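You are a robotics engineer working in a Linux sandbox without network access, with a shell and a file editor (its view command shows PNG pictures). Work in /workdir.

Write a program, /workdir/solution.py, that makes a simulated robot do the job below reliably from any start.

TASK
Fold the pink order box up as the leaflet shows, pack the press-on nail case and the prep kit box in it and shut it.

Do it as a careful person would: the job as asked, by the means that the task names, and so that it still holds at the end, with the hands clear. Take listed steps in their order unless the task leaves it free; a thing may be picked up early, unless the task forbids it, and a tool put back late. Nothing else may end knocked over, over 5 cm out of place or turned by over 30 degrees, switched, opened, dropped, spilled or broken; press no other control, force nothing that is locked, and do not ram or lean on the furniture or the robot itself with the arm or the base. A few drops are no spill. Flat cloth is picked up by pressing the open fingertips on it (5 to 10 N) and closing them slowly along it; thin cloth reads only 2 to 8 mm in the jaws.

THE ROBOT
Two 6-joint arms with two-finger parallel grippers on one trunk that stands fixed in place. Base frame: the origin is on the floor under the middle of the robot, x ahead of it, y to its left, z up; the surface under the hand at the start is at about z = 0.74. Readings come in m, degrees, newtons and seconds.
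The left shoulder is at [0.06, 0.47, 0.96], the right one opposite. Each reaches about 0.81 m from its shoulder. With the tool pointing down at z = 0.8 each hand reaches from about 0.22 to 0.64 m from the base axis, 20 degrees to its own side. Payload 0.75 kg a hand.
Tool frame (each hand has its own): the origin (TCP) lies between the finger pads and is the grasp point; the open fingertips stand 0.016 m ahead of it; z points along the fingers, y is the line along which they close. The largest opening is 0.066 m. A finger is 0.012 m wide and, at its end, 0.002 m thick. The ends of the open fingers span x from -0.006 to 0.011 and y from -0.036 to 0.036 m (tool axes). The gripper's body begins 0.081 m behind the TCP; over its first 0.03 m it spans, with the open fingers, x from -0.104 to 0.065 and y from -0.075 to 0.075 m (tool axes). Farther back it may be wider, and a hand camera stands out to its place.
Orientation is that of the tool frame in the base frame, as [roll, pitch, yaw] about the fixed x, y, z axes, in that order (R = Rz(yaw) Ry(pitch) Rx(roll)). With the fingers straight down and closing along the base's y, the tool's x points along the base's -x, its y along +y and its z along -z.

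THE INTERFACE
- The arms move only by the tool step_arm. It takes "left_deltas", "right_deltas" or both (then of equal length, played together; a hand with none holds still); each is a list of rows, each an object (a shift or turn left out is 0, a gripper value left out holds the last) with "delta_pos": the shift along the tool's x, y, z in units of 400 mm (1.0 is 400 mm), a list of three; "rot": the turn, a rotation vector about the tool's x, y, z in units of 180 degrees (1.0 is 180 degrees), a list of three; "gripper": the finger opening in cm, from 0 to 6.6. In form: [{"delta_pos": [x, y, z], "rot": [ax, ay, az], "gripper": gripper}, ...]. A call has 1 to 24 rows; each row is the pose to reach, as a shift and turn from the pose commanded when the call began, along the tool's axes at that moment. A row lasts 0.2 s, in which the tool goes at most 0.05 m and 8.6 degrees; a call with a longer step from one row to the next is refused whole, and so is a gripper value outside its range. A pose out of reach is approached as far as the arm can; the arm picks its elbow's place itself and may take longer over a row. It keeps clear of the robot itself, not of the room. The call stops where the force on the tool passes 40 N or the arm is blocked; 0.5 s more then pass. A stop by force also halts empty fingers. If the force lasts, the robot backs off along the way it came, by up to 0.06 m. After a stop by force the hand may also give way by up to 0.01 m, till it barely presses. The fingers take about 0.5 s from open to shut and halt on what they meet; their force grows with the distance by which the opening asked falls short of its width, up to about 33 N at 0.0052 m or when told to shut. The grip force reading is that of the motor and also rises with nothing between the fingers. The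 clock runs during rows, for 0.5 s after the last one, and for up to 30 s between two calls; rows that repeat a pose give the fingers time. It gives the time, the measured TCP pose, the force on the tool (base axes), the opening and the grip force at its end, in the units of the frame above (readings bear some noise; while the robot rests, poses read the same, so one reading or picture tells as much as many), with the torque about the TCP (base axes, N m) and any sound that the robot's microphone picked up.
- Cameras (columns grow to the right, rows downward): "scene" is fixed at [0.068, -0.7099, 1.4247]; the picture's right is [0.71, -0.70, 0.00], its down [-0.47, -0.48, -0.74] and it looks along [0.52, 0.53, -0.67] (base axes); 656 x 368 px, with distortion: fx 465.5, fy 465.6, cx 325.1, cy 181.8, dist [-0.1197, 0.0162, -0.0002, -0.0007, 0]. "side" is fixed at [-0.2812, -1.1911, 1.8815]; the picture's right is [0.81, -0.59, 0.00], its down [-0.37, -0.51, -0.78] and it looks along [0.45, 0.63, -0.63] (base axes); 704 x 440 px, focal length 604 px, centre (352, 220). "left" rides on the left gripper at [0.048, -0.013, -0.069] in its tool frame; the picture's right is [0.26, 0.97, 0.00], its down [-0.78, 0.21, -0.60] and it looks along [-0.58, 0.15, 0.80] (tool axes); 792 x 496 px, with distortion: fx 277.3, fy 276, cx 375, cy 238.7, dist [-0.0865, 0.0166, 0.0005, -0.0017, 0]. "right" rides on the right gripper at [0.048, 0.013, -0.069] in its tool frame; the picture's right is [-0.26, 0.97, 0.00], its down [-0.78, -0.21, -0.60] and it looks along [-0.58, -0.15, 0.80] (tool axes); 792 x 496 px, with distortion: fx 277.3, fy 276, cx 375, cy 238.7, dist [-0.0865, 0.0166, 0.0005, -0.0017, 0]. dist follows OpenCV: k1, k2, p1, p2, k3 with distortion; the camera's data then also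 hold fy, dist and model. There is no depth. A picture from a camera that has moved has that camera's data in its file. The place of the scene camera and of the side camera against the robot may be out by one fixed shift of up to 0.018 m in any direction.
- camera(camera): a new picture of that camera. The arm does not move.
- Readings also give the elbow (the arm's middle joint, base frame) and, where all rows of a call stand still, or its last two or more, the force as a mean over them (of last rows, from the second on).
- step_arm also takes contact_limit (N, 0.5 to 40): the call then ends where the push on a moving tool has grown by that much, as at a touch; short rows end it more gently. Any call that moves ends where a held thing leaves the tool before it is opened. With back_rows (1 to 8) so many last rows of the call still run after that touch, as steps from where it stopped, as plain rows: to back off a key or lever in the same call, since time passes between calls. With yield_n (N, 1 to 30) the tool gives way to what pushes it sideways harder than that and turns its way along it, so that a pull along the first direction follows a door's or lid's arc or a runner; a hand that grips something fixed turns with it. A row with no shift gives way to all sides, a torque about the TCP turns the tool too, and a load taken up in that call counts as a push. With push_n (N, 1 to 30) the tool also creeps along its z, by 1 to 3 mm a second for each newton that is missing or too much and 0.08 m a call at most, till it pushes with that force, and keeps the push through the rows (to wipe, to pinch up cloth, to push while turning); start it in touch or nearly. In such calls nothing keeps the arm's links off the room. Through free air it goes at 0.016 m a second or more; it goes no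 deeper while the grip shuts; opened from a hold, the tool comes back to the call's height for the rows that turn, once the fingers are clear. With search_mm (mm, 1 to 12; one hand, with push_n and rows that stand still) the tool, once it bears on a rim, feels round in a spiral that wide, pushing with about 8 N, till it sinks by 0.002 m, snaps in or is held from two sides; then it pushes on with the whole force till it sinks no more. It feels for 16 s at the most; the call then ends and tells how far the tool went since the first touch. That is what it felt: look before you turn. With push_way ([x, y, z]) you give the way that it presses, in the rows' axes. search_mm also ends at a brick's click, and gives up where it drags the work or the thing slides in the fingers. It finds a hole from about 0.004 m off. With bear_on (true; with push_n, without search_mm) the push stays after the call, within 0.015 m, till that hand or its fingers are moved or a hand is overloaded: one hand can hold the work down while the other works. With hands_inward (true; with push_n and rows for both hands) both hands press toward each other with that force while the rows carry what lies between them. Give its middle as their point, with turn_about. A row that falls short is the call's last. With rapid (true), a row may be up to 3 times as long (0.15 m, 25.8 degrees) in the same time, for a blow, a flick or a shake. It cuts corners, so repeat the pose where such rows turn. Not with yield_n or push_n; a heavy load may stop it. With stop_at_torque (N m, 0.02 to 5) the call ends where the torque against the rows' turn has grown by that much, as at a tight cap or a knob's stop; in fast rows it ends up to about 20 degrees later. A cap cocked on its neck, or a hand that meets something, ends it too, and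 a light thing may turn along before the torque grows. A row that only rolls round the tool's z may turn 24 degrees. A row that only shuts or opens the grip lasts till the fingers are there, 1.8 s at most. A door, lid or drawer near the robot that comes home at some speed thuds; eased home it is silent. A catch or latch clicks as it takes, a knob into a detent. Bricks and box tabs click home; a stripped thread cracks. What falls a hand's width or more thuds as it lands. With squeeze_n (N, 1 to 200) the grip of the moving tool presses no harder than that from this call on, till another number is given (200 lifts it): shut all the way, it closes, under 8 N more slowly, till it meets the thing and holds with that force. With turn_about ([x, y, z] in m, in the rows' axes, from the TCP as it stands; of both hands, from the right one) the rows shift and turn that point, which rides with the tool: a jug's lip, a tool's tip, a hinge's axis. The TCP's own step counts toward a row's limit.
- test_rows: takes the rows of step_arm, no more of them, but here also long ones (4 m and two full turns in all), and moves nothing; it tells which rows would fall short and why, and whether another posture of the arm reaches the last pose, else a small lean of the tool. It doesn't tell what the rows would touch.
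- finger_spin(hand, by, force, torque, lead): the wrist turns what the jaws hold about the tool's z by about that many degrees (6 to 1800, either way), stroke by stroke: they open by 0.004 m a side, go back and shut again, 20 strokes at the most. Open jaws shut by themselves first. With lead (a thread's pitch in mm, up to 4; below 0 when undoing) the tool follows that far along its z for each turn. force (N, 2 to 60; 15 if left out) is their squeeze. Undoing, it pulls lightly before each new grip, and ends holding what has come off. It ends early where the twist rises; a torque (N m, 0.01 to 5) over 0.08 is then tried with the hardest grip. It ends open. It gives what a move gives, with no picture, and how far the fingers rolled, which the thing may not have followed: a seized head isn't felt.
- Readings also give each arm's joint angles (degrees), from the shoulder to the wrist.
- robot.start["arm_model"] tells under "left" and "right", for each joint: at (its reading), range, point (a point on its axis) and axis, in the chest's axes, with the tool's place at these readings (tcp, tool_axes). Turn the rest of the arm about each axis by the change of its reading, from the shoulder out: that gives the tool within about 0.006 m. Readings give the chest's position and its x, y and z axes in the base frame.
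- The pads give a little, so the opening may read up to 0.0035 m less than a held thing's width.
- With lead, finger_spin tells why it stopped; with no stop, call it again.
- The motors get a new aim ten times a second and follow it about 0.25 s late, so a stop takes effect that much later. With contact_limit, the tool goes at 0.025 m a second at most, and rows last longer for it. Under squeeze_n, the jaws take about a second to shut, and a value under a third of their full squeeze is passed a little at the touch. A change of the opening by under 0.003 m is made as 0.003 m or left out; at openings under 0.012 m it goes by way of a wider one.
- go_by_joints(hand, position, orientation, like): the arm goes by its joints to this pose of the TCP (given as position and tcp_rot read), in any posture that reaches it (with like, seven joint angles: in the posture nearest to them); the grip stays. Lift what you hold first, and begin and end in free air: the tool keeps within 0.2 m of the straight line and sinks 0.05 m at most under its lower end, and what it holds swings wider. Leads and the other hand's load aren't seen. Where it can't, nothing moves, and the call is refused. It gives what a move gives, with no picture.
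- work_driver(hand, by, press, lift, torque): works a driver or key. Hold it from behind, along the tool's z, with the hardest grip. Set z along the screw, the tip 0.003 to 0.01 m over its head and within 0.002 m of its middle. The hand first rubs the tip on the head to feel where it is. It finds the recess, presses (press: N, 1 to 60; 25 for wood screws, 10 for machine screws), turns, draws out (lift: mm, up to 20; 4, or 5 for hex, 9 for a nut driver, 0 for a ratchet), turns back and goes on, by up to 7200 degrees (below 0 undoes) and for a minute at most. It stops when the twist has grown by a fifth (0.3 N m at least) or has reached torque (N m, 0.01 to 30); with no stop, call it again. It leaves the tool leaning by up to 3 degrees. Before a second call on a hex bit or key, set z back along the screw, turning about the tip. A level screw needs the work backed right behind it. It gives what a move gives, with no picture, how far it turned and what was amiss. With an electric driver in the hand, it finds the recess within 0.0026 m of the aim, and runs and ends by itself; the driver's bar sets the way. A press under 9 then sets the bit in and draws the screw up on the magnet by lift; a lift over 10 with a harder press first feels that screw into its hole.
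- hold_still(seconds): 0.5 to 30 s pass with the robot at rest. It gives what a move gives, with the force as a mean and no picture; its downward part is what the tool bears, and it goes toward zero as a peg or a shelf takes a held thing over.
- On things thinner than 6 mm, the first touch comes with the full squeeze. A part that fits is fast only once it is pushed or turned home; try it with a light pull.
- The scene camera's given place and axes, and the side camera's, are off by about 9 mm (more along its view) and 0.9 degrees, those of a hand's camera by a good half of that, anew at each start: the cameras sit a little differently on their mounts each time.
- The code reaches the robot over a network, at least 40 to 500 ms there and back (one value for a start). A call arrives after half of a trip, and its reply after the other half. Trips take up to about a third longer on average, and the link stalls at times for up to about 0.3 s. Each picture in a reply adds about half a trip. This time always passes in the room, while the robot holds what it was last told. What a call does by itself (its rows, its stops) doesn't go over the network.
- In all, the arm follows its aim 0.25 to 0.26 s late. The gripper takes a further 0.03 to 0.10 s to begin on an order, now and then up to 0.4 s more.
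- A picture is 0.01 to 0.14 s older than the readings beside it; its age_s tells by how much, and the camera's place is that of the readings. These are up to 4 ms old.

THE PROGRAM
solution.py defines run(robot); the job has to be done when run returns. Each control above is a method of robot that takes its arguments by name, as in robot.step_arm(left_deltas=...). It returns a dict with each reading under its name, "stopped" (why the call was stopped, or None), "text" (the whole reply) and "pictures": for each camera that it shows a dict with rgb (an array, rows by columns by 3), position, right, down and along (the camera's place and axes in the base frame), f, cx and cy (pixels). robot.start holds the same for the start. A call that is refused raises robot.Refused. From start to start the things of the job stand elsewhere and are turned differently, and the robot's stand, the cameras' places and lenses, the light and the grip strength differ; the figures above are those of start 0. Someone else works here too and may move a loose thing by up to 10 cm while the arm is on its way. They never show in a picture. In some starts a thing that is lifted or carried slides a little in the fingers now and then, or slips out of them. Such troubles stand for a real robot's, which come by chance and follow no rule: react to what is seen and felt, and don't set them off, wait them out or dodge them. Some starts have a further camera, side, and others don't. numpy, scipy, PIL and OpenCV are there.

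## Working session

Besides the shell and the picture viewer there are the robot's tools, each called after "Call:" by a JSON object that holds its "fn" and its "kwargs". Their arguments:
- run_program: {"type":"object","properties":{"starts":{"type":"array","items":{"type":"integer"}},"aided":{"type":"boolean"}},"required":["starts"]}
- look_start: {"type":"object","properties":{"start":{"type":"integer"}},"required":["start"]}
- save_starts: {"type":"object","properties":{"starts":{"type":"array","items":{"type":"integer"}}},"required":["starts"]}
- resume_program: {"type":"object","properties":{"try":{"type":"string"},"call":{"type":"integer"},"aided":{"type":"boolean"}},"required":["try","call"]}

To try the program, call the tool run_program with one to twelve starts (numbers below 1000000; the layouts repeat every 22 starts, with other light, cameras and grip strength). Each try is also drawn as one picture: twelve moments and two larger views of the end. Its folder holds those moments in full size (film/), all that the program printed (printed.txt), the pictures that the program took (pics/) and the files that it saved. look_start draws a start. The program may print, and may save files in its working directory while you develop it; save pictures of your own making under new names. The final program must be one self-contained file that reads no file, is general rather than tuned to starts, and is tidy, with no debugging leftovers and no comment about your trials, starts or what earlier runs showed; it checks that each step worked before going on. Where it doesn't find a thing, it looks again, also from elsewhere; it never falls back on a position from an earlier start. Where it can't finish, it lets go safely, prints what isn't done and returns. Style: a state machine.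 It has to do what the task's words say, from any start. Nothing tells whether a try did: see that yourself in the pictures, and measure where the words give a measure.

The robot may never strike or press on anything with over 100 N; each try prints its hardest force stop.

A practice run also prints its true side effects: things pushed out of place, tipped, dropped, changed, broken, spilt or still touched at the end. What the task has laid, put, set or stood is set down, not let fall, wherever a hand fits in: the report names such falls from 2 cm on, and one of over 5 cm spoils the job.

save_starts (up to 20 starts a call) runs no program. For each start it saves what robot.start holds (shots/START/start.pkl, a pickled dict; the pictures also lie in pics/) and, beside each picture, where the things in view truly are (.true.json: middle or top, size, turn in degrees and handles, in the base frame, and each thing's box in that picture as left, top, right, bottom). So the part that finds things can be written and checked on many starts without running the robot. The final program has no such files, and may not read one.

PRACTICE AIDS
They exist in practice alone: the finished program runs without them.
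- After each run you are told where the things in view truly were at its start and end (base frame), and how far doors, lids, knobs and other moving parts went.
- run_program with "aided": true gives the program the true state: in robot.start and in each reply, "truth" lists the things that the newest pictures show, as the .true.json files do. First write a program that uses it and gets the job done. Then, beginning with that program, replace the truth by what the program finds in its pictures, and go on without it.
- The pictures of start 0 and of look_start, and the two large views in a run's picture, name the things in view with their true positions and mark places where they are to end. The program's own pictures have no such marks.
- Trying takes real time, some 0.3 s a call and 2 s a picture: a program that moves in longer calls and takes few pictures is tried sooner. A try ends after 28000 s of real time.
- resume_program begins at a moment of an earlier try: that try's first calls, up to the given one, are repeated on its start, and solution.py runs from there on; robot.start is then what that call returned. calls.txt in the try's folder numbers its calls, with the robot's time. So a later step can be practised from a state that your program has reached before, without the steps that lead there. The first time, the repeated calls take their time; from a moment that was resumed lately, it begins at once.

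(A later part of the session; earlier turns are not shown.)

```bash
cd /workdir; cat dev/steps.py
```

```text
from rig import *
from geo import pt,frames
H={1:'left',-1:'right'}
def O(s,tilt,spin=0,az=90): return ori(-s*az,tilt,-s*spin)
def tb(g,fresh=None):
    if fresh: g.pic(fresh); tr=g.tr
    else: tr=g.last['truth']
    for t in tr:
        if t['name']=='pink order box': g.B=T(Rz(t['yaw']+90),[t['centre'][0],t['centre'][1],0.74])
def wait(g,sec):
    g.last=g.r.hold_still(seconds=sec); g.n+=1
    for A in g.arm.values(): A.read(g.last)
def up(g,h,dz=0.06,dv=0.0,**kw):
    G=inv(g.B)@g.arm[h].goal(); g.go(**{h:T(None,[0,dv,dz])@G},**kw)
def angle(g,n): return [t['now'] for t in g.last['truth'] if t['name'].endswith(n)][0]
def hold(g,s,u,v,tilt=20,spin=0,F=11,az=90,z=0.0025):
    h=H[s]; R=O(s,tilt,spin,az); z=z+0.0048*np.sin(np.radians(tilt))+0.001
    g.go(**{h:[at([u,v+s*0.02,0.10],R),at([u,v,0.02],R)]},grip={h:0.0})
    g.go(**{h:[at([u,v,z],R),(at([u,v,z],R),[0,0,-F])]},dp=0.008,hold=1,free=False); g.say('hold',h)
def park(g,s,v=0.2,u=0.0,z=0.13):
    h=H[s]; p=g.tip(h); R=(inv(g.B)@g.arm[h].goal())[:3,:3]
    g.go(**{h:[at([p[0],p[1]+s*0.01,max(p[2],0.085)],R),at([u,s*v,z],O(s,35,45))]})
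def shift(g,h,d): return T(None,d)@inv(g.B)@g.arm[h].goal()
def bite(g,s,E,n,tilt=20,az=90,F=8):
    """lower fingertip against the cut edge at E (n: inward)"""
    h=H[s]; R=O(s,tilt,90,az); y=s*0.015; E=np.array([E[0],E[1],0]); n=np.array([n[0],n[1],0])
    P=lambda d,z: at(E+n*d+[0,0,z],R,y)
    g.go(**{h:[P(-0.03,0.08),P(-0.015,0.02),P(-0.007,0.008)]},grip={h:0.03},hold=1)
    g.go(**{h:P(-0.005,-0.002)},dp=0.004,hold=1,free=False); p=g.tip(h,y); z0=max(p[2],0.001)
    g.go(**{h:P(0.009,z0)},dp=0.004,hold=1,free=False); q=g.tip(h,y); d=(q-E)@n
    print('bite',h,'down',((p-E)@n*1000).round(1),round(z0*1000,1),'then',(d*1000).round(1),(q[2]*1000).round(1),g.truth())
    return R,y,z0
def side(g,s,amax=138,dwell=20):
    h=H[s]; S='side'+('L' if s>0 else 'R'); g.skip=(S,'fear'+S[-1],'bear'+S[-1]); tb(g); R,y,z0=bite(g,s,(0,s*0.144),(0,-s))
    def arc(a,r,t,F=0): a=np.radians(a); d=np.array([0,s*np.cos(a),np.sin(a)]); return (at([0,s*0.0865,z0]+r*d,O(s,t,90),y),-F*d)
    g.go(**{h:[arc(a,0.0565,20,6.5) for a in np.arange(3,34,5)]},hold=1,free=False); g.say('lift',h,y)
    g.go(**{h:[arc(33,0.058,20),arc(30,0.07,22),arc(12,0.07,28),arc(2.5,0.064,32)]},hold=1,free=False); print('drop',g.truth())
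    g.go(**{h:[arc(*k) for k in((3,.056,32),(5,.05,32),(14,.047,32),(25,.046,32),(37,.045,32),(50,.045,32),(62,.045,34))]},hold=1,free=False); g.say('under',h,y)
    if angle(g,h+' side')<30 and g.r: raise SystemExit
    g.go(**{h:[arc(a,0.045,t) for a,t in zip(np.linspace(70,amax,8),np.linspace(35,45,8))]},hold=1,free=False); g.say('over',h,y)
    wait(g,dwell)
    g.go(**{h:[arc(a,0.045,45) for a in np.linspace(amax,55,6)]+[arc(45,0.09,45)]},hold=1,free=False); print('rest',g.truth()); g.ang[S]=88; g.skip=()
def ear(g,s,k,amax=135,dwell=3,sa=88):
    h=H[s]; S='L' if s>0 else 'R'; e=('f' if k<0 else 'b')+'ear'+S; R=O(s,22,25*k); g.skip=(e,)
    P=lambda a,off,dz=0:at(pt({'side'+S:sa,e:a},e,k*103,s*128,-off)+[0,0,dz],R)
    g.go(**{h:[P(0,30,0.05),P(0,30)]},grip={h:0.0})
    g.go(**{h:[P(a,10) for a in np.linspace(0,amax,12)]},hold=1,free=False); print('ear',g.truth())
    wait(g,dwell)
    g.go(**{h:[P(a,10) for a in np.linspace(amax,55,6)]+[P(45,12,0.05)]},free=False); print(' rest',g.truth()); g.ang[e]=80; g.skip=()
NAME={'sideL':'left side','sideR':'right side','front':'front wall','back':'back wall','wingL':'left lid wing','wingR':'right lid wing','flap':'lid flap'}
def lift(g,s,pan,E,n,p=0.012,amax=25,tilt=20,az=90):
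    h=H[s]; R=O(s,tilt,90,az); y=s*0.015; e=np.array([E[0],E[1],0])/1000; n=np.array([n[0],n[1],0.]); tb(g); Z=np.array([0,0,1.])
    P=lambda d,z: at(e+n*d+[0,0,z],R,y)
    g.go(**{h:[P(-0.03,0.07),P(-0.015,0.02),P(-0.008,0.008)]},grip={h:0.03},hold=1)
    g.go(**{h:P(-0.007,-0.002)},dp=0.004,hold=1,free=False); q=g.tip(h,y); z0=max(q[2],0.001); o=[f'{(q-e)@n*1000:.1f} z{z0*1000:.1f}']
    g.go(**{h:P(0.010,z0)},dp=0.004,hold=1,free=False); q=g.tip(h,y); o+=[f'{(q-e)@n*1000:.1f} z{q[2]*1000:.1f}|']
    arc=lambda a:pt({pan:a},pan,*E)+Z*(z0-0.00125)
    lead=0.003
    for a in (amax*0.45,amax*0.8,amax):
        g.go(**{h:at(arc(a)+n*p+Z*lead,R,y)},dp=0.0017,hold=1,free=False); r=g.tip(h,y)-arc(a); lead=np.clip(lead-r[2],0,0.02); o.append(f'{angle(g,NAME[pan]):.0f}({r@n*1000:.1f},{r[2]*1000:.1f})')
    g.go(**{h:[at(arc(amax)-n*0.003,R,y),at(arc(amax)-n*0.015,R,y)]},dp=0.006,free=False)
    print(pan,h[0],*o,'rest',angle(g,NAME[pan]),g.truth().split(' t')[0])
    return z0
def over(g,s,pan,u,v0,L,z0,amax=138,dwell=20,az=90):
    h=H[s]; y=s*0.015; r0=L-0.012
    def arc(a,r,t): a=np.radians(a); return at([u,s*(v0+r*np.cos(a)),z0+r*np.sin(a)],O(s,t,90,az),y)
    g.go(**{h:[arc(12,L+.012,28),arc(1.5,L+.008,32)]},hold=1)
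    g.go(**{h:[arc(*k) for k in((1.5,L,32),(3,L-.007,32),(12,r0+.002,32),(25,r0+.001,32),(37,r0,32),(50,r0,32),(62,r0,34))]},dp=0.006,hold=1,free=False); g.say('under',h,y)
    if angle(g,NAME[pan])<30 and g.r: return
    g.go(**{h:[arc(a,r0,t) for a,t in zip(np.linspace(70,amax,8),np.linspace(35,45,8))]},hold=1,free=False); g.say('over',h,y)
    wait(g,dwell)
    g.go(**{h:[arc(a,r0,45) for a in np.linspace(amax,55,6)]+[arc(45,0.09,45)]},hold=1,free=False); print('rest',g.truth()); g.ang[pan]=88
def side(g,s,**k):
    S='L' if s>0 else 'R'; g.skip=('side'+S,'fear'+S,'bear'+S); z0=lift(g,s,'side'+S,(0,144*s),(0,-s)); over(g,s,'side'+S,0,0.0855,0.0585,z0,**k); g.skip=()
def lift(g,s,pan,E,n,N=15,amax=26,tilt=10,az=90):
    h=H[s]; R=O(s,tilt,90,az); y=s*0.015; e=np.array([E[0],E[1],0])/1000; n=np.array([n[0],n[1],0.]); tb(g); Z=np.array([0,0,1.])
    P=lambda d,z: at(e+n*d+[0,0,z],R,y)
    g.go(**{h:[P(-0.025,0.07),P(-0.015,0.02),P(-0.008,0.008)]},grip={h:0.03},hold=1)
    g.go(**{h:P(-0.007,-0.002)},dp=0.004,hold=1,free=False); q=g.tip(h,y); z0=max(q[2],0.001); o=[f'{(q-e)@n*1000:.1f} z{z0*1000:.1f}']
    g.go(**{h:P(0.010,z0)},dp=0.004,hold=1,free=False); q=g.tip(h,y); d=(q-e)@n; o+=[f'{d*1000:.1f} z{q[2]*1000:.1f}|']
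    arc=lambda a:pt({pan:a},pan,*E)+Z*(z0-0.00125)+n*d
    W=lambda a,N,dz=0:(at(arc(a)+Z*dz,R,y),N*(n*np.cos(np.radians(a))-Z*np.sin(np.radians(a))))
    g.go(**{h:[(P(0.007,z0-0.001),n*N/2),W(0,N,-0.002)]},dp=0.004,free=False)
    for a in (amax*0.45,amax*0.8,amax):
        g.go(**{h:W(a,N)},dp=0.0025,free=False); r=g.tip(h,y)-arc(a); o.append(f'{angle(g,NAME[pan]):.0f}({r@n*1000:.1f},{r[2]*1000:.1f})')
    g.go(**{h:[W(amax,0),at(arc(amax)-n*0.015,R,y)]},dp=0.006,free=False)
    print(pan,h[0],*o,'rest',angle(g,NAME[pan]),g.truth().split(' t')[0])
    return z0
def drag(g,s,d,F=7,mu=0.4):
    h=H[s]; G=inv(g.B)@g.arm[h].goal(); d=g.B[:3,:3].T@np.array([d[0],d[1],0.]); B0=g.B.copy()
    g.go(**{h:[(G,[0,0,-F]),(T(None,d)@G,unit(d)*mu*F+[0,0,-F]),(T(None,d)@G,[0,0,-11])]},dp=0.008,hold=1,free=False)
    if g.r is None: g.B=g.B@T(None,d)
    tb(g); print('drag',1000*(g.B-B0)[:2,3],g.truth(),1000*g.tip(h))
def ear(g,s,k,amax=150,dwell=10,sa=85):
    h=H[s]; S='L' if s>0 else 'R'; e=('f' if k<0 else 'b')+'ear'+S; R=O(s,22,25*k); g.skip=(e,); tb(g)
    P=lambda a,off,dz=0:at(pt({'side'+S:sa,e:a},e,k*103,s*128,-off)+[0,0,dz],R)
    g.go(**{h:[P(0,30,0.05),P(0,30)]},grip={h:0.0})
    g.go(**{h:[P(a,9) for a in np.linspace(0,amax,12)]},hold=1,free=False); print('ear',g.err(h),g.truth())
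    wait(g,dwell)
    g.go(**{h:[P(a,9) for a in np.linspace(amax,55,6)]+[P(45,12,0.05)]},free=False); print(' rest',g.truth()); g.ang[e]=80; g.skip=()
def earpose(s,k,a,sa=88,r=44,z=32,lean=8,dz=0.0):
    S='L' if s>0 else 'R'; e=('f' if k<0 else 'b')+'ear'+S; F=frames({'side'+S:sa,e:a})[e]
    out=F[:3,:3]@[k,0,0]; upv=F[:3,:3]@[0,s,0]; l=np.radians(lean)
    R=toolR(-upv*np.cos(l)+out*np.sin(l),-out)
    return at(pt({'side'+S:sa,e:a},e,k*(63.3+r),s*(86.5+z))+[0,0,dz],R)
def ear(g,s,k,amax=145,dwell=10,sa=86,lean=8,F=12):
    h=H[s]; S='L' if s>0 else 'R'; e=('f' if k<0 else 'b')+'ear'+S; g.skip=(e,); tb(g); sa0=angle(g,h+' side') if g.r else 83
    P=lambda a,dz=0,sa=sa:earpose(s,k,a,sa,lean=lean,dz=dz)
    g.go(**{h:[P(0,0.06,sa0),P(0,0,sa0)]},grip={h:0.025},hold=1)
    g.go(**{h:P(0,0,sa0)},grip={h:0.0},hold=4,squeeze_n=F,free=False); o=[]
    for a0,a1 in((0,30),(30,90),(90,amax)):
        g.go(**{h:[P(a) for a in np.linspace(a0,a1,7)[1:]]},hold=1,free=False); o.append(f'{g.err(h)} {g.truth()}')
    print('ear',*o,sep='\n  ')
    wait(g,dwell)
    g.go(**{h:[P(a) for a in np.linspace(amax,85,6)]},free=False)
    g.go(**{h:P(85)},grip={h:0.025},hold=3,free=False)
    g.go(**{h:P(85,0.06)},free=False); print(' rest',g.truth()); g.ang[e]=80; g.skip=()
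def carry(g,s,x,y,yaw,u=0.0,lift=0.002):
    h=H[s]; tb(g); S='side'+h[0].upper(); g.skip=(S,); sa=angle(g,h+' side') if g.r else 83
    F=frames({S:sa})[S]; R=toolR(-F[:3,:3]@[0,s,0],[-1,0,0]); P=lambda dz:at(pt({S:sa},S,u,s*(86.5+34))+[0,0,dz],R)
    g.go(**{h:[P(0.06),P(0)]},grip={h:0.025},hold=1)
    g.go(**{h:P(0)},grip={h:0.0},hold=4,squeeze_n=15,free=False)
    B0=g.B.copy(); B1=T(Rz(yaw),[x,y,0.74])
    g.go(**{h:[interp(B0,B1,f)@P(lift) for f in np.linspace(0,1,20)]+[B1@P(0)]},box=False,hold=1,dr=4,free=False); g.B=B1
    g.go(**{h:P(0)},grip={h:0.025},hold=3,free=False); g.go(**{h:P(0.06)}); print('carried',g.truth()); g.skip=()
def away(g,s,y=0.2,x=0.33,z=0.90):
    h=H[s]; G=g.arm[h].goal(); p=(G@np.r_[TIP,1])[:3]
    g.go(**{h:[T(None,[0,s*0.01,max(0,0.83-p[2])])@G,at([x,s*y,z],O(s,25,60))]},box=False)
def angs(g,*n): return '/'.join(f'{angle(g,k):.0f}' for k in n) if g.r else ''
def hold2(g,s,u,v,tilt,spin,az,F=11):
    h=H[s]; R=O(s,tilt,spin,az); z=0.0035+0.0048*np.sin(np.radians(tilt)); tb(g)
    g.go(**{h:[at([u,v,0.10],R),at([u,v,0.02],R)]},grip={h:0.0})
    g.go(**{h:[at([u,v,z],R),(at([u,v,z],R),[0,0,-F])]},dp=0.008,hold=1,free=False); g.say('hold',h)
def edge(g,s,E,n,az,names,N=7,zs=(8,16,24,32,40),tilt=10,pull=0.008):
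    h=H[s]; R=O(s,tilt,90,az); y=s*0.015; e=np.array([E[0],E[1],0])/1000; n=np.array([n[0],n[1],0.]); tb(g); Z=np.array([0,0,1.])
    P=lambda d,z: at(e+n*d+[0,0,z],R,y)
    g.go(**{h:[P(-0.02,0.07),P(-0.015,0.02),P(-0.009,0.008)]},grip={h:0.03},hold=1)
    g.go(**{h:P(-0.008,-0.002)},dp=0.004,hold=1,free=False); q=g.tip(h,y); z0=max(q[2],0.001); o=[f'{(q-e)@n*1000:.1f} z{z0*1000:.1f}']
    g.go(**{h:P(0.007,z0)},dp=0.004,hold=1,free=False); q=g.tip(h,y); d=(q-e)@n; o+=[f'{d*1000:.1f} z{q[2]*1000:.1f}|']
    for z in np.array(zs)/1000:
        dd=d+pull*(z/0.04)**2; g.go(**{h:(P(dd,z0+z),n*N+Z*min(2,z*100))},dp=0.0025,free=False); q=g.tip(h,y); o.append(f'{angs(g,*names)}({(q-e)@n*1000:.0f},{(q[2]-z0)*1000:.0f})')
    g.go(**{h:[P(dd,z0+z),P(-0.015,z0+z)]},dp=0.006,free=False)
    print(*o,'rest',angs(g,*names),g.truth().split(' t')[0]); return z0
FW=('front wall','wall top','inner wall'); BW=('back wall','box lid','lid flap')
def fw(a,psi): return {'front':a,'top':psi/2,'inner':psi/2}
def chain_lift(g,s,pan,E,n,az,names,angf,amax=24,N=6,tilt=10,v=0):
    h=H[s]; R=O(s,tilt,90,az); y=s*0.015; e=np.array([E[0],E[1],0])/1000; n=np.array([n[0],n[1],0.]); tb(g); Z=np.array([0,0,1.])
    P=lambda d,z: at(e+n*d+[0,0,z],R,y)
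    g.go(**{h:[P(-0.02,0.07),P(-0.015,0.02),P(-0.009,0.008)]},grip={h:0.03},hold=1)
    g.go(**{h:P(-0.008,-0.002)},dp=0.004,hold=1,free=False); q=g.tip(h,y); z0=max(q[2],0.001); o=[f'{(q-e)@n*1000:.1f} z{z0*1000:.1f}']
    g.go(**{h:P(0.007,z0)},dp=0.004,hold=1,free=False); q=g.tip(h,y); d=(q-e)@n; o+=[f'{d*1000:.1f} z{q[2]*1000:.1f}|']
    def W(a,N=N,out=0):
        A=angf(a); b=np.radians(sum(A.values())-min(22,2*a+8)); return (at(pt(A,pan,*E)+Z*(z0-0.00125)+n*(d-out),O(s,tilt,90,az),y),N*(n*np.cos(b)-Z*np.sin(b)))
    for a0,a1 in((0,.3),(.3,.6),(.6,.8),(.8,1)):
        g.go(**{h:[W(a) for a in np.linspace(a0,a1,4)[1:]*amax]},dp=0.004,free=False); o.append(angs(g,*names))
    g.go(**{h:[W(amax,0),W(amax,0,0.015)]},dp=0.006,free=False)
    print(*o,'rest',angs(g,*names),g.truth().split(' t')[0]); return z0
def fw2(a,psi,t,v=0,d=42,z0=0.0): return at(pt(fw(a,psi),'inner',-130.3-d,v,-1.25)+[0,0,z0],O(1,t,90,0),0.015)
def fw3(a,psi,t,w,v=0,d=40,off=2.5): return at(pt(fw(a,psi),'inner',-130.3-d,v,-off),O(1,t,90,0),-w/2)
def snd(g): return [f'{k}:{v}' for k,v in g.last.items() if 'sound' in k or 'heard' in k or 'microph' in k] if g.r else ''
def refold(g,s,amax=151,dw=20):
    h=H[s]; S=h[0].upper(); tb(g); g.skip=('side'+S,'fear'+S,'bear'+S)
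    def arc(a,r,t): a=np.radians(a); return at([0,s*(0.0855+r*np.cos(a)),0.0018+r*np.sin(a)],O(s,t,90),s*0.015)
    g.go(**{h:[arc(50,0.1,40),arc(50,0.046,40)]},grip={h:0.03})
    g.go(**{h:[arc(a,0.046,40) for a in np.linspace(70,amax,8)]},hold=1,free=False); a=angs(g,h+' side',h+' front ear'); wait(g,dw)
    g.go(**{h:[arc(a,0.046,40) for a in np.linspace(amax,55,8)]+[arc(50,0.1,40)]},hold=1,free=False); print('refold',a,g.truth()); g.skip=(); g.ang.update({'side'+S:91,'fear'+S:-25,'bear'+S:-25})
def ear(g,s,k,amax=147,dwell=5,sa=89,lean=8,F=12):
    h=H[s]; S='L' if s>0 else 'R'; e=('f' if k<0 else 'b')+'ear'+S; g.skip=(e,); tb(g); sa0,a0=(angle(g,h+' side'),angle(g,h+(' front' if k<0 else ' back')+' ear')) if g.r else (90,-25)
    P=lambda a,dz=0,sa=sa:earpose(s,k,a,sa,lean=lean,dz=dz)
    g.go(**{h:[P(a0,0.06,sa0),P(a0,0,sa0)]},grip={h:0.025},hold=1)
    g.go(**{h:P(a0,0,sa0)},grip={h:0.0},hold=4,squeeze_n=F,free=False)
    g.go(**{h:[P(a) for a in np.linspace(a0,amax,16)[1:]]},hold=1,free=False)
    wait(g,dwell)
    g.go(**{h:[P(a) for a in np.linspace(amax,85,6)]},free=False)
    g.go(**{h:P(85)},grip={h:0.025},hold=3,free=False)
    g.go(**{h:P(85,0.06)},free=False); print('ear',g.truth()); g.ang[e]=85; g.skip=()
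def front1(g):
    hold2(g,-1,0.033,0,15,135,180,F=14); g.skip=('front','top','inner')
    z0=chain_lift(g,1,'inner',(-186,0),(1,0),0,FW,lambda a:fw(a,min(1.6*a,20)),amax=26)
    L=lambda u,z,t:at([u,0,z],O(1,t,90,0),0.015)
    g.go(left=[L(-0.2,0.03,25),L(-0.197,z0+0.001,32)],hold=1)
    g.go(left=[L(-0.186,z0+0.001,32),L(-0.179,z0+0.002,32),fw2(8,5,32),fw2(15,8,32),fw2(30,12,32)],dp=0.006,hold=1,free=False)
    for P in([(45,14,35),(60,16,38),(75,19,42),(90,22,45)],[(90,35,45),(90,50,45),(90,65,45)],[(90,80,45),(90,92,45),(90,100,45)]):
        g.go(left=[fw2(*p) for p in P],dp=0.012,hold=1,free=False); print(g.err('left'),g.truth())
    wait(g,3)
    g.go(left=[fw2(*p) for p in((90,80,45),(80,60,45),(60,50,45),(45,45,45),(35,35,45))],free=False)
    L=lambda u,z,t,w:at([u/1000,0,z/1000],O(1,t,90,0),w/2000)
    g.go(left=[L(-150,80,45,30),L(-175,60,50,30),L(-175,27,55,66)]); print('rest',g.truth())
    G=g.arm['right'].goal(); g.go(right=[G,T(None,[0,0,0.03])@G,T(None,[0,-0.02,0.10])@G],box=False); hold2(g,-1,0.105,0,20,150,180,F=14)
def front2(g):
    L=lambda u,z,t,w:at([u/1000,0,z/1000],O(1,t,90,0),w/2000); g.skip=('front','top','inner')
    g.go(left=L(-175,27,55,66),grip={'left':0.066},hold=2)
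    for P in([(-110,30,55,66),(-85,36,55,66),(-69.5,38,55,66)],[(-69.5,38,40,60)],[(-69.5,38,25,53)],[(-69.5,38,12,47)],[(-69.5,34,0,40)],[(-69.5,24,0,27)],[(-69,22,0,17)],[(-68,20,0,9)]):
        w=P[-1][3]/1000
        g.go(left=[L(*p) for p in P],grip={'left':w if w>0.012 else 0},dp=0.008,hold=2,free=False,squeeze_n=200); print(g.err('left'),g.arm['left'].w,angs(g,*FW,'left front ear','right front ear','left side','right side'),snd(g))
    wait(g,2); print(g.truth(),snd(g)); g.ckpt('squeezed')
    G=inv(g.B)@g.arm['left'].goal(); g.go(left=G,grip={'left':0.03},hold=3); print(g.truth(),snd(g))
def front2(g):
    L=lambda u,z,t,w:at([u/1000,0,z/1000],O(1,t,90,0),w/2000); g.skip=('front','top','inner')
    g.go(left=L(-175,27,55,66),grip={'left':0.066},hold=2)
    for P in([(-110,30,55,66),(-85,36,55,66),(-70,38,55,66)],[(-70,38,40,60)],[(-70,38,25,53)],[(-70,38,12,47),(-70,34,0,47)],[(-70,20,0,40),(-70,6,0,40)],[(-69.5,6,0,28)],[(-69,6,0,20)],[(-68,6,0,9)]):
        w=P[-1][3]/1000
        g.go(left=[L(*p) for p in P],grip={'left':w if w>0.012 else 0},dp=0.008,hold=2,free=False,squeeze_n=200); print(g.err('left'),g.arm['left'].w,g.last['left_grasp_force'],g.arm['right'].F[2],angs(g,*FW,'left front ear','right front ear','left side','right side'),snd(g))
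    wait(g,2); print(g.truth(),snd(g)); g.ckpt('squeezed')
    G=inv(g.B)@g.arm['left'].goal(); g.go(left=G,grip={'left':0.03},hold=3); print(g.truth(),snd(g))
def snd(g): return [l for l in g.last['text'].split('\n') if not l.startswith(('left','right','time','chest','truth','stopped'))] if g.r else ''
def bw(b,l=0,f=0,**k): return dict(back=b,lid=l,flap=f,**k)
def flap_pose(b,l,f,depth=20,dt=0): return at(pt(bw(b,l,f),'flap',294.5-depth,0),O(-1,90-b-l-f+dt,90,180))
def angle(g,n): return ([t['now'] for t in g.last['truth'] if t['name'].endswith(n)]+[float('nan')])[0]
def angs(g,*n): return '/'.join(f'{angle(g,k):.1f}' for k in n) if g.r else ''
def angs(g,*n): return '/'.join(f'{angle(g,k):.0f}' for k in n) if g.r else ''
def snd(g): return g.last.get('heard','') if g.r else ''
def see(g):
    """pictures of the fixed cameras so that the truth lists all parts"""
    g.pic('scene'); g.pic('side')
WG=('left lid wing','right lid wing')
def back1(g):
    A=g.arm['left']; G=inv(g.B)@A.goal(); g.skip=('front','top','inner','back','lid','flap')
    P=lambda u,z,t:at([u/1000,0,z/1000],O(-1,t,90,180))
    g.go(left=[G,T(None,[0,0,0.05])@G],right=[P(330,110,40),P(325,45,65)],grip={'right':0.06},hold=1); print('up',[t['centre'] for t in g.last['truth'] if t['name'].endswith('flap')],g.truth())
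    g.go(right=P(272,45,65),hold=1)
    g.go(left=[G,(G,[0,0,-8])],right=[P(270,60,65),flap_pose(14,0,11,25)],free=False,hold=1)
    g.go(right=flap_pose(14,0,11,25),grip={'right':0},hold=5,squeeze_n=12,free=False); print('pinch',g.arm['right'].w,angs(g,*BW))
    for b0,b1 in((14,50),(50,80),(80,98)):
        g.go(right=[flap_pose(b,3,0,24) for b in np.linspace(b0,b1,6)[1:]],hold=1,free=False); print(g.err('right'),angs(g,*BW))
    wait(g,5)
    g.go(right=[flap_pose(b,3,0,24) for b in np.linspace(98,48,8)],free=False)
    g.go(right=flap_pose(48,3,0,24),grip={'right':0.06},hold=3,free=False); g.go(right=flap_pose(48,3,0,-25)); print('rest',g.truth()); g.ang.update(bw(48,3,0))
def wing_pose(s,a,b,l,r=38,u=210,lean=20,back=0):
    n='wing'+H[s][0].upper(); A=bw(b,l,0,**{n:a}); F=frames(A)[n][:3,:3]; U=F@[1,0,0]; out=F@[0,s,0]; k=np.radians(lean); z=-U*np.cos(k)-out*np.sin(k)
    return at(pt(A,n,u,s*(82+r))-z*back/1000,toolR(z,-out))
def vee(s,a,b,l,r=33,u=205,lean=30,back=0):
    F=frames(bw(b,l))['lid'][:3,:3]; U=F@[1,0,0]; k=np.radians(90+a/2); bis=F@[0,s*np.cos(k),np.sin(k)]; h=np.radians(90-a/2); le=np.radians(lean); z=-U*np.cos(le)+bis*np.sin(le)
    return at(pt(bw(b,l),'lid',u,s*82)+bis*r/1000*np.cos(h)-z*back/1000,toolR(z,bis)),(2*r*np.sin(h)+2.5)/1000
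def wing(g,s,b=46,l=2,amax=138):
    n='wing'+H[s][0].upper(); g.skip=('front','top','inner',n); W=lambda a,**k:wing_pose(s,a,b,l,**k)
    g.go(right=[W(0,back=90),W(0,back=45)],grip={'right':0.05}); g.go(right=W(0),hold=1)
    g.go(right=W(0),grip={'right':0},hold=5,squeeze_n=14,free=False); o=[g.arm['right'].w]
    for a0,a1 in((0,60),(60,110),(110,amax)):
        g.go(right=[W(a) for a in np.linspace(a0,a1,7)[1:]],hold=1,free=False); o.append(f'{g.err("right")} {angs(g,*BW,H[s]+" lid wing")}')
    wait(g,3)
    g.go(right=[W(a) for a in np.linspace(amax,78,6)],free=False); g.go(right=W(78),grip={'right':0.03},hold=3,free=False); g.go(right=W(78,back=50))
    print(n,*o,'rest',angs(g,*BW,H[s]+' lid wing')); g.ang[n]=78
def crush(g,s,b=46,l=2,dw=10):
    n='wing'+H[s][0].upper(); g.skip=('front','top','inner',n,'lid'); V=lambda a,**k:vee(s,a,b,l,**k); o=[]
    g.go(right=[V(78,back=70)[0],V(78,back=40)[0]],grip={'right':0.066}); g.go(right=V(78)[0],hold=1)
    for a in(90,105,120,135,150,170):
        G,w=V(a); g.go(right=G,grip={'right':w if w>0.012 else 0},hold=1,free=False,squeeze_n=20); o.append(angs(g,*BW,H[s]+' lid wing'))
    wait(g,dw); o.append(angs(g,H[s]+' lid wing')+f' w{g.arm["right"].w}')
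    for a in(140,115,90): G,w=V(a); g.go(right=G,grip={'right':w+0.008},free=False)
    g.go(right=[V(90)[0],V(90,back=70)[0]],grip={'right':0.066}); print(n,*o,'rest',angs(g,*BW,H[s]+' lid wing')); g.ang[n]=92
def back1(g,fmax=112):
    A=g.arm['left']; G=inv(g.B)@A.goal(); g.skip=('front','top','inner','back','lid','flap')
    P=lambda u,z,t:at([u/1000,0,z/1000],O(-1,t,90,180))
    g.go(left=[G,T(None,[0,0,0.05])@G],right=[P(330,110,40),P(325,45,65)],grip={'right':0.06},hold=1); print('up',[t['centre'] for t in g.last['truth'] if t['name'].endswith('flap')],g.truth())
    g.go(right=P(272,45,65),hold=1)
    g.go(left=[G,(G,[0,0,-8])],right=[P(270,60,65),flap_pose(14,0,11,25)],free=False,hold=1)
    g.go(right=flap_pose(14,0,11,25),grip={'right':0},hold=5,squeeze_n=12,free=False); print('pinch',g.arm['right'].w,angs(g,*BW))
    for b0,b1 in((14,50),(50,80),(80,98)):
        g.go(right=[flap_pose(b,3,0,24) for b in np.linspace(b0,b1,6)[1:]],hold=1,free=False); print(g.err('right'),angs(g,*BW))
    wait(g,5)
    g.go(right=[flap_pose(b,3,0,24) for b in np.linspace(98,22,10)],free=False); print(angs(g,*BW))
    for f0,f1 in((0,60),(60,fmax)):
        g.go(right=[flap_pose(22-10*f/fmax,0,f,24) for f in np.linspace(f0,f1,7)[1:]],hold=1,free=False); print(g.err('right'),angs(g,*BW))
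    wait(g,3)
    g.go(right=[flap_pose(b,0,f,24) for b,f in zip(np.linspace(12,32,6),np.linspace(fmax,62,6))],free=False)
    g.go(right=flap_pose(32,0,62,24),grip={'right':0.05},hold=3,free=False); g.go(right=flap_pose(32,0,62,-25)); print('rest',g.truth()); g.ang.update(bw(32,0,62))
def crush_flap(g,dw=10):
    b,l=(angle(g,BW[0]),angle(g,BW[1])) if g.r else (32,0); g.skip=('front','top','inner','lid','flap')
    P=lambda d,h=30:at(pt(bw(b,l),'lid',246.9-d,0,h/2-3),O(-1,90-b-l,90,180))
    g.go(right=[P(-60,130),P(-45)],grip={'right':0.034},hold=1); o=[]
    for d in(0,20,42): g.go(right=P(d),dp=0.008,free=False); o.append(angs(g,*BW))
    for h in(18,4): g.go(right=P(42,h),grip={'right':h/1000 if h>12 else 0},hold=3,squeeze_n=20,free=False); o.append(angs(g,*BW))
    wait(g,dw); o.append(angs(g,*BW)+f' w{g.arm["right"].w}')
    g.go(right=P(42,56),grip={'right':0.06},hold=2,free=False); g.go(right=P(-30,56)); print(*o,'rest',angs(g,*BW))
def back1(g,fmax=112,b1=2):
    A=g.arm['left']; G=inv(g.B)@A.goal(); g.skip=('front','top','inner','back','lid','flap')
    P=lambda u,z,t:at([u/1000,0,z/1000],O(-1,t,90,180))
    g.go(left=[G,T(None,[0,0,0.05])@G],right=[P(330,110,40),P(325,45,65),P(272,45,65)],grip={'right':0.06},hold=1)
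    g.go(left=[G,(G,[0,0,-8])],right=[P(270,60,65),flap_pose(14,0,11,25)],free=False,hold=1)
    g.go(right=flap_pose(14,0,11,25),grip={'right':0},hold=5,squeeze_n=12,free=False); print('pinch',g.arm['right'].w,angs(g,*BW))
    g.go(right=[flap_pose(b,3,0,24) for b in np.linspace(14,98,14)[1:]],hold=1,free=False); print(angs(g,*BW))
    wait(g,2)
    g.go(right=[flap_pose(b,3,0,24) for b in np.linspace(98,22,10)]+[flap_pose(max(b1,22-f/2.5),0,f,24) for f in np.linspace(0,fmax,13)[1:]],hold=1,free=False); print(angs(g,*BW))
    wait(g,3)
    g.go(right=[flap_pose(b,0,f,24) for b,f in zip(np.linspace(b1,16,6),np.linspace(fmax,62,6))],free=False)
    g.go(right=flap_pose(16,0,62,24),grip={'right':0.05},hold=3,free=False); g.go(right=flap_pose(16,0,62,-25)); print('rest',g.truth()); g.ang.update(bw(16,0,62))
def turn_back(g,x=0.34,y=0.0):
    A=g.arm['left']; G=inv(g.B)@A.goal(); B0=g.B.copy(); B1=T(Rz(0),[x,y,0.74]); U=T(None,[0,0,0.004])
    away(g,-1,y=0.3,z=0.92)
    g.go(left=[interp(B0,B1,f)@U@G for f in np.linspace(0,1,20)]+[B1@G],box=False,hold=1,dr=4,free=False); g.B=B1
    g.go(left=G,grip={'left':0.03},hold=3,free=False); g.go(left=T(None,[0,0,0.07])@G); print('turned',g.truth()); g.skip=(); away(g,1,y=0.25,x=0.4)
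def wing(g,s,amax=160,dwell=10,u=0.2):
    h=H[s]; o=H[-s]; n='wing'+h[0].upper(); tb(g); b=angle(g,'back wall') if g.r else 16; g.skip=(n,'lid','flap','back')
    def arc(a,r,w,t=45): a=np.radians(a); return at([u,s*(0.0815+r*np.cos(a)),0.0018+r*np.sin(a)],O(s,t,90),s*w/2)
    R=O(-s,25,150,70); Hd=lambda b,z=0:at(pt(bw(b),'lid',170,-s*20,4+z),R)
    g.go(**{h:[T(None,[0,s*0.05,0.06])@arc(18,0.04,0.06),T(None,[0,s*0.05,0])@arc(18,0.04,0.06)],o:[Hd(b,80),Hd(b,15)]},grip={h:0.06,o:0})
    g.go(**{h:arc(18,0.04,0.06)},hold=1)
    g.go(**{o:[Hd(k) for k in np.linspace(b,0,5)]+[(Hd(0),[0,0,-13])]},dp=0.008,hold=1,free=False); print('held',g.truth()); g.ang['back']=0
    g.go(**{h:[arc(30,0.039,0.06),arc(45,0.038,0.06)]},dp=0.006,free=False); g.go(**{h:arc(55,0.038,0.02)},grip={h:0.02},free=False); print(angs(g,h+' lid wing'))
    g.go(**{h:[arc(a,0.038,0.02) for a in np.linspace(65,amax,9)]},hold=1,free=False); print('over',g.truth(),g.arm[h].F)
    wait(g,dwell)
    g.go(**{h:[arc(a,0.038,0.02) for a in np.linspace(amax,55,7)]+[arc(45,0.1,0.02)]},free=False); g.ang[n]=92
    g.go(**{o:[Hd(k) for k in np.linspace(0,b+3,5)]+[Hd(b,80)]},dp=0.012,free=False); g.ang['back']=b; print('rest',g.truth()); g.skip=()
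```

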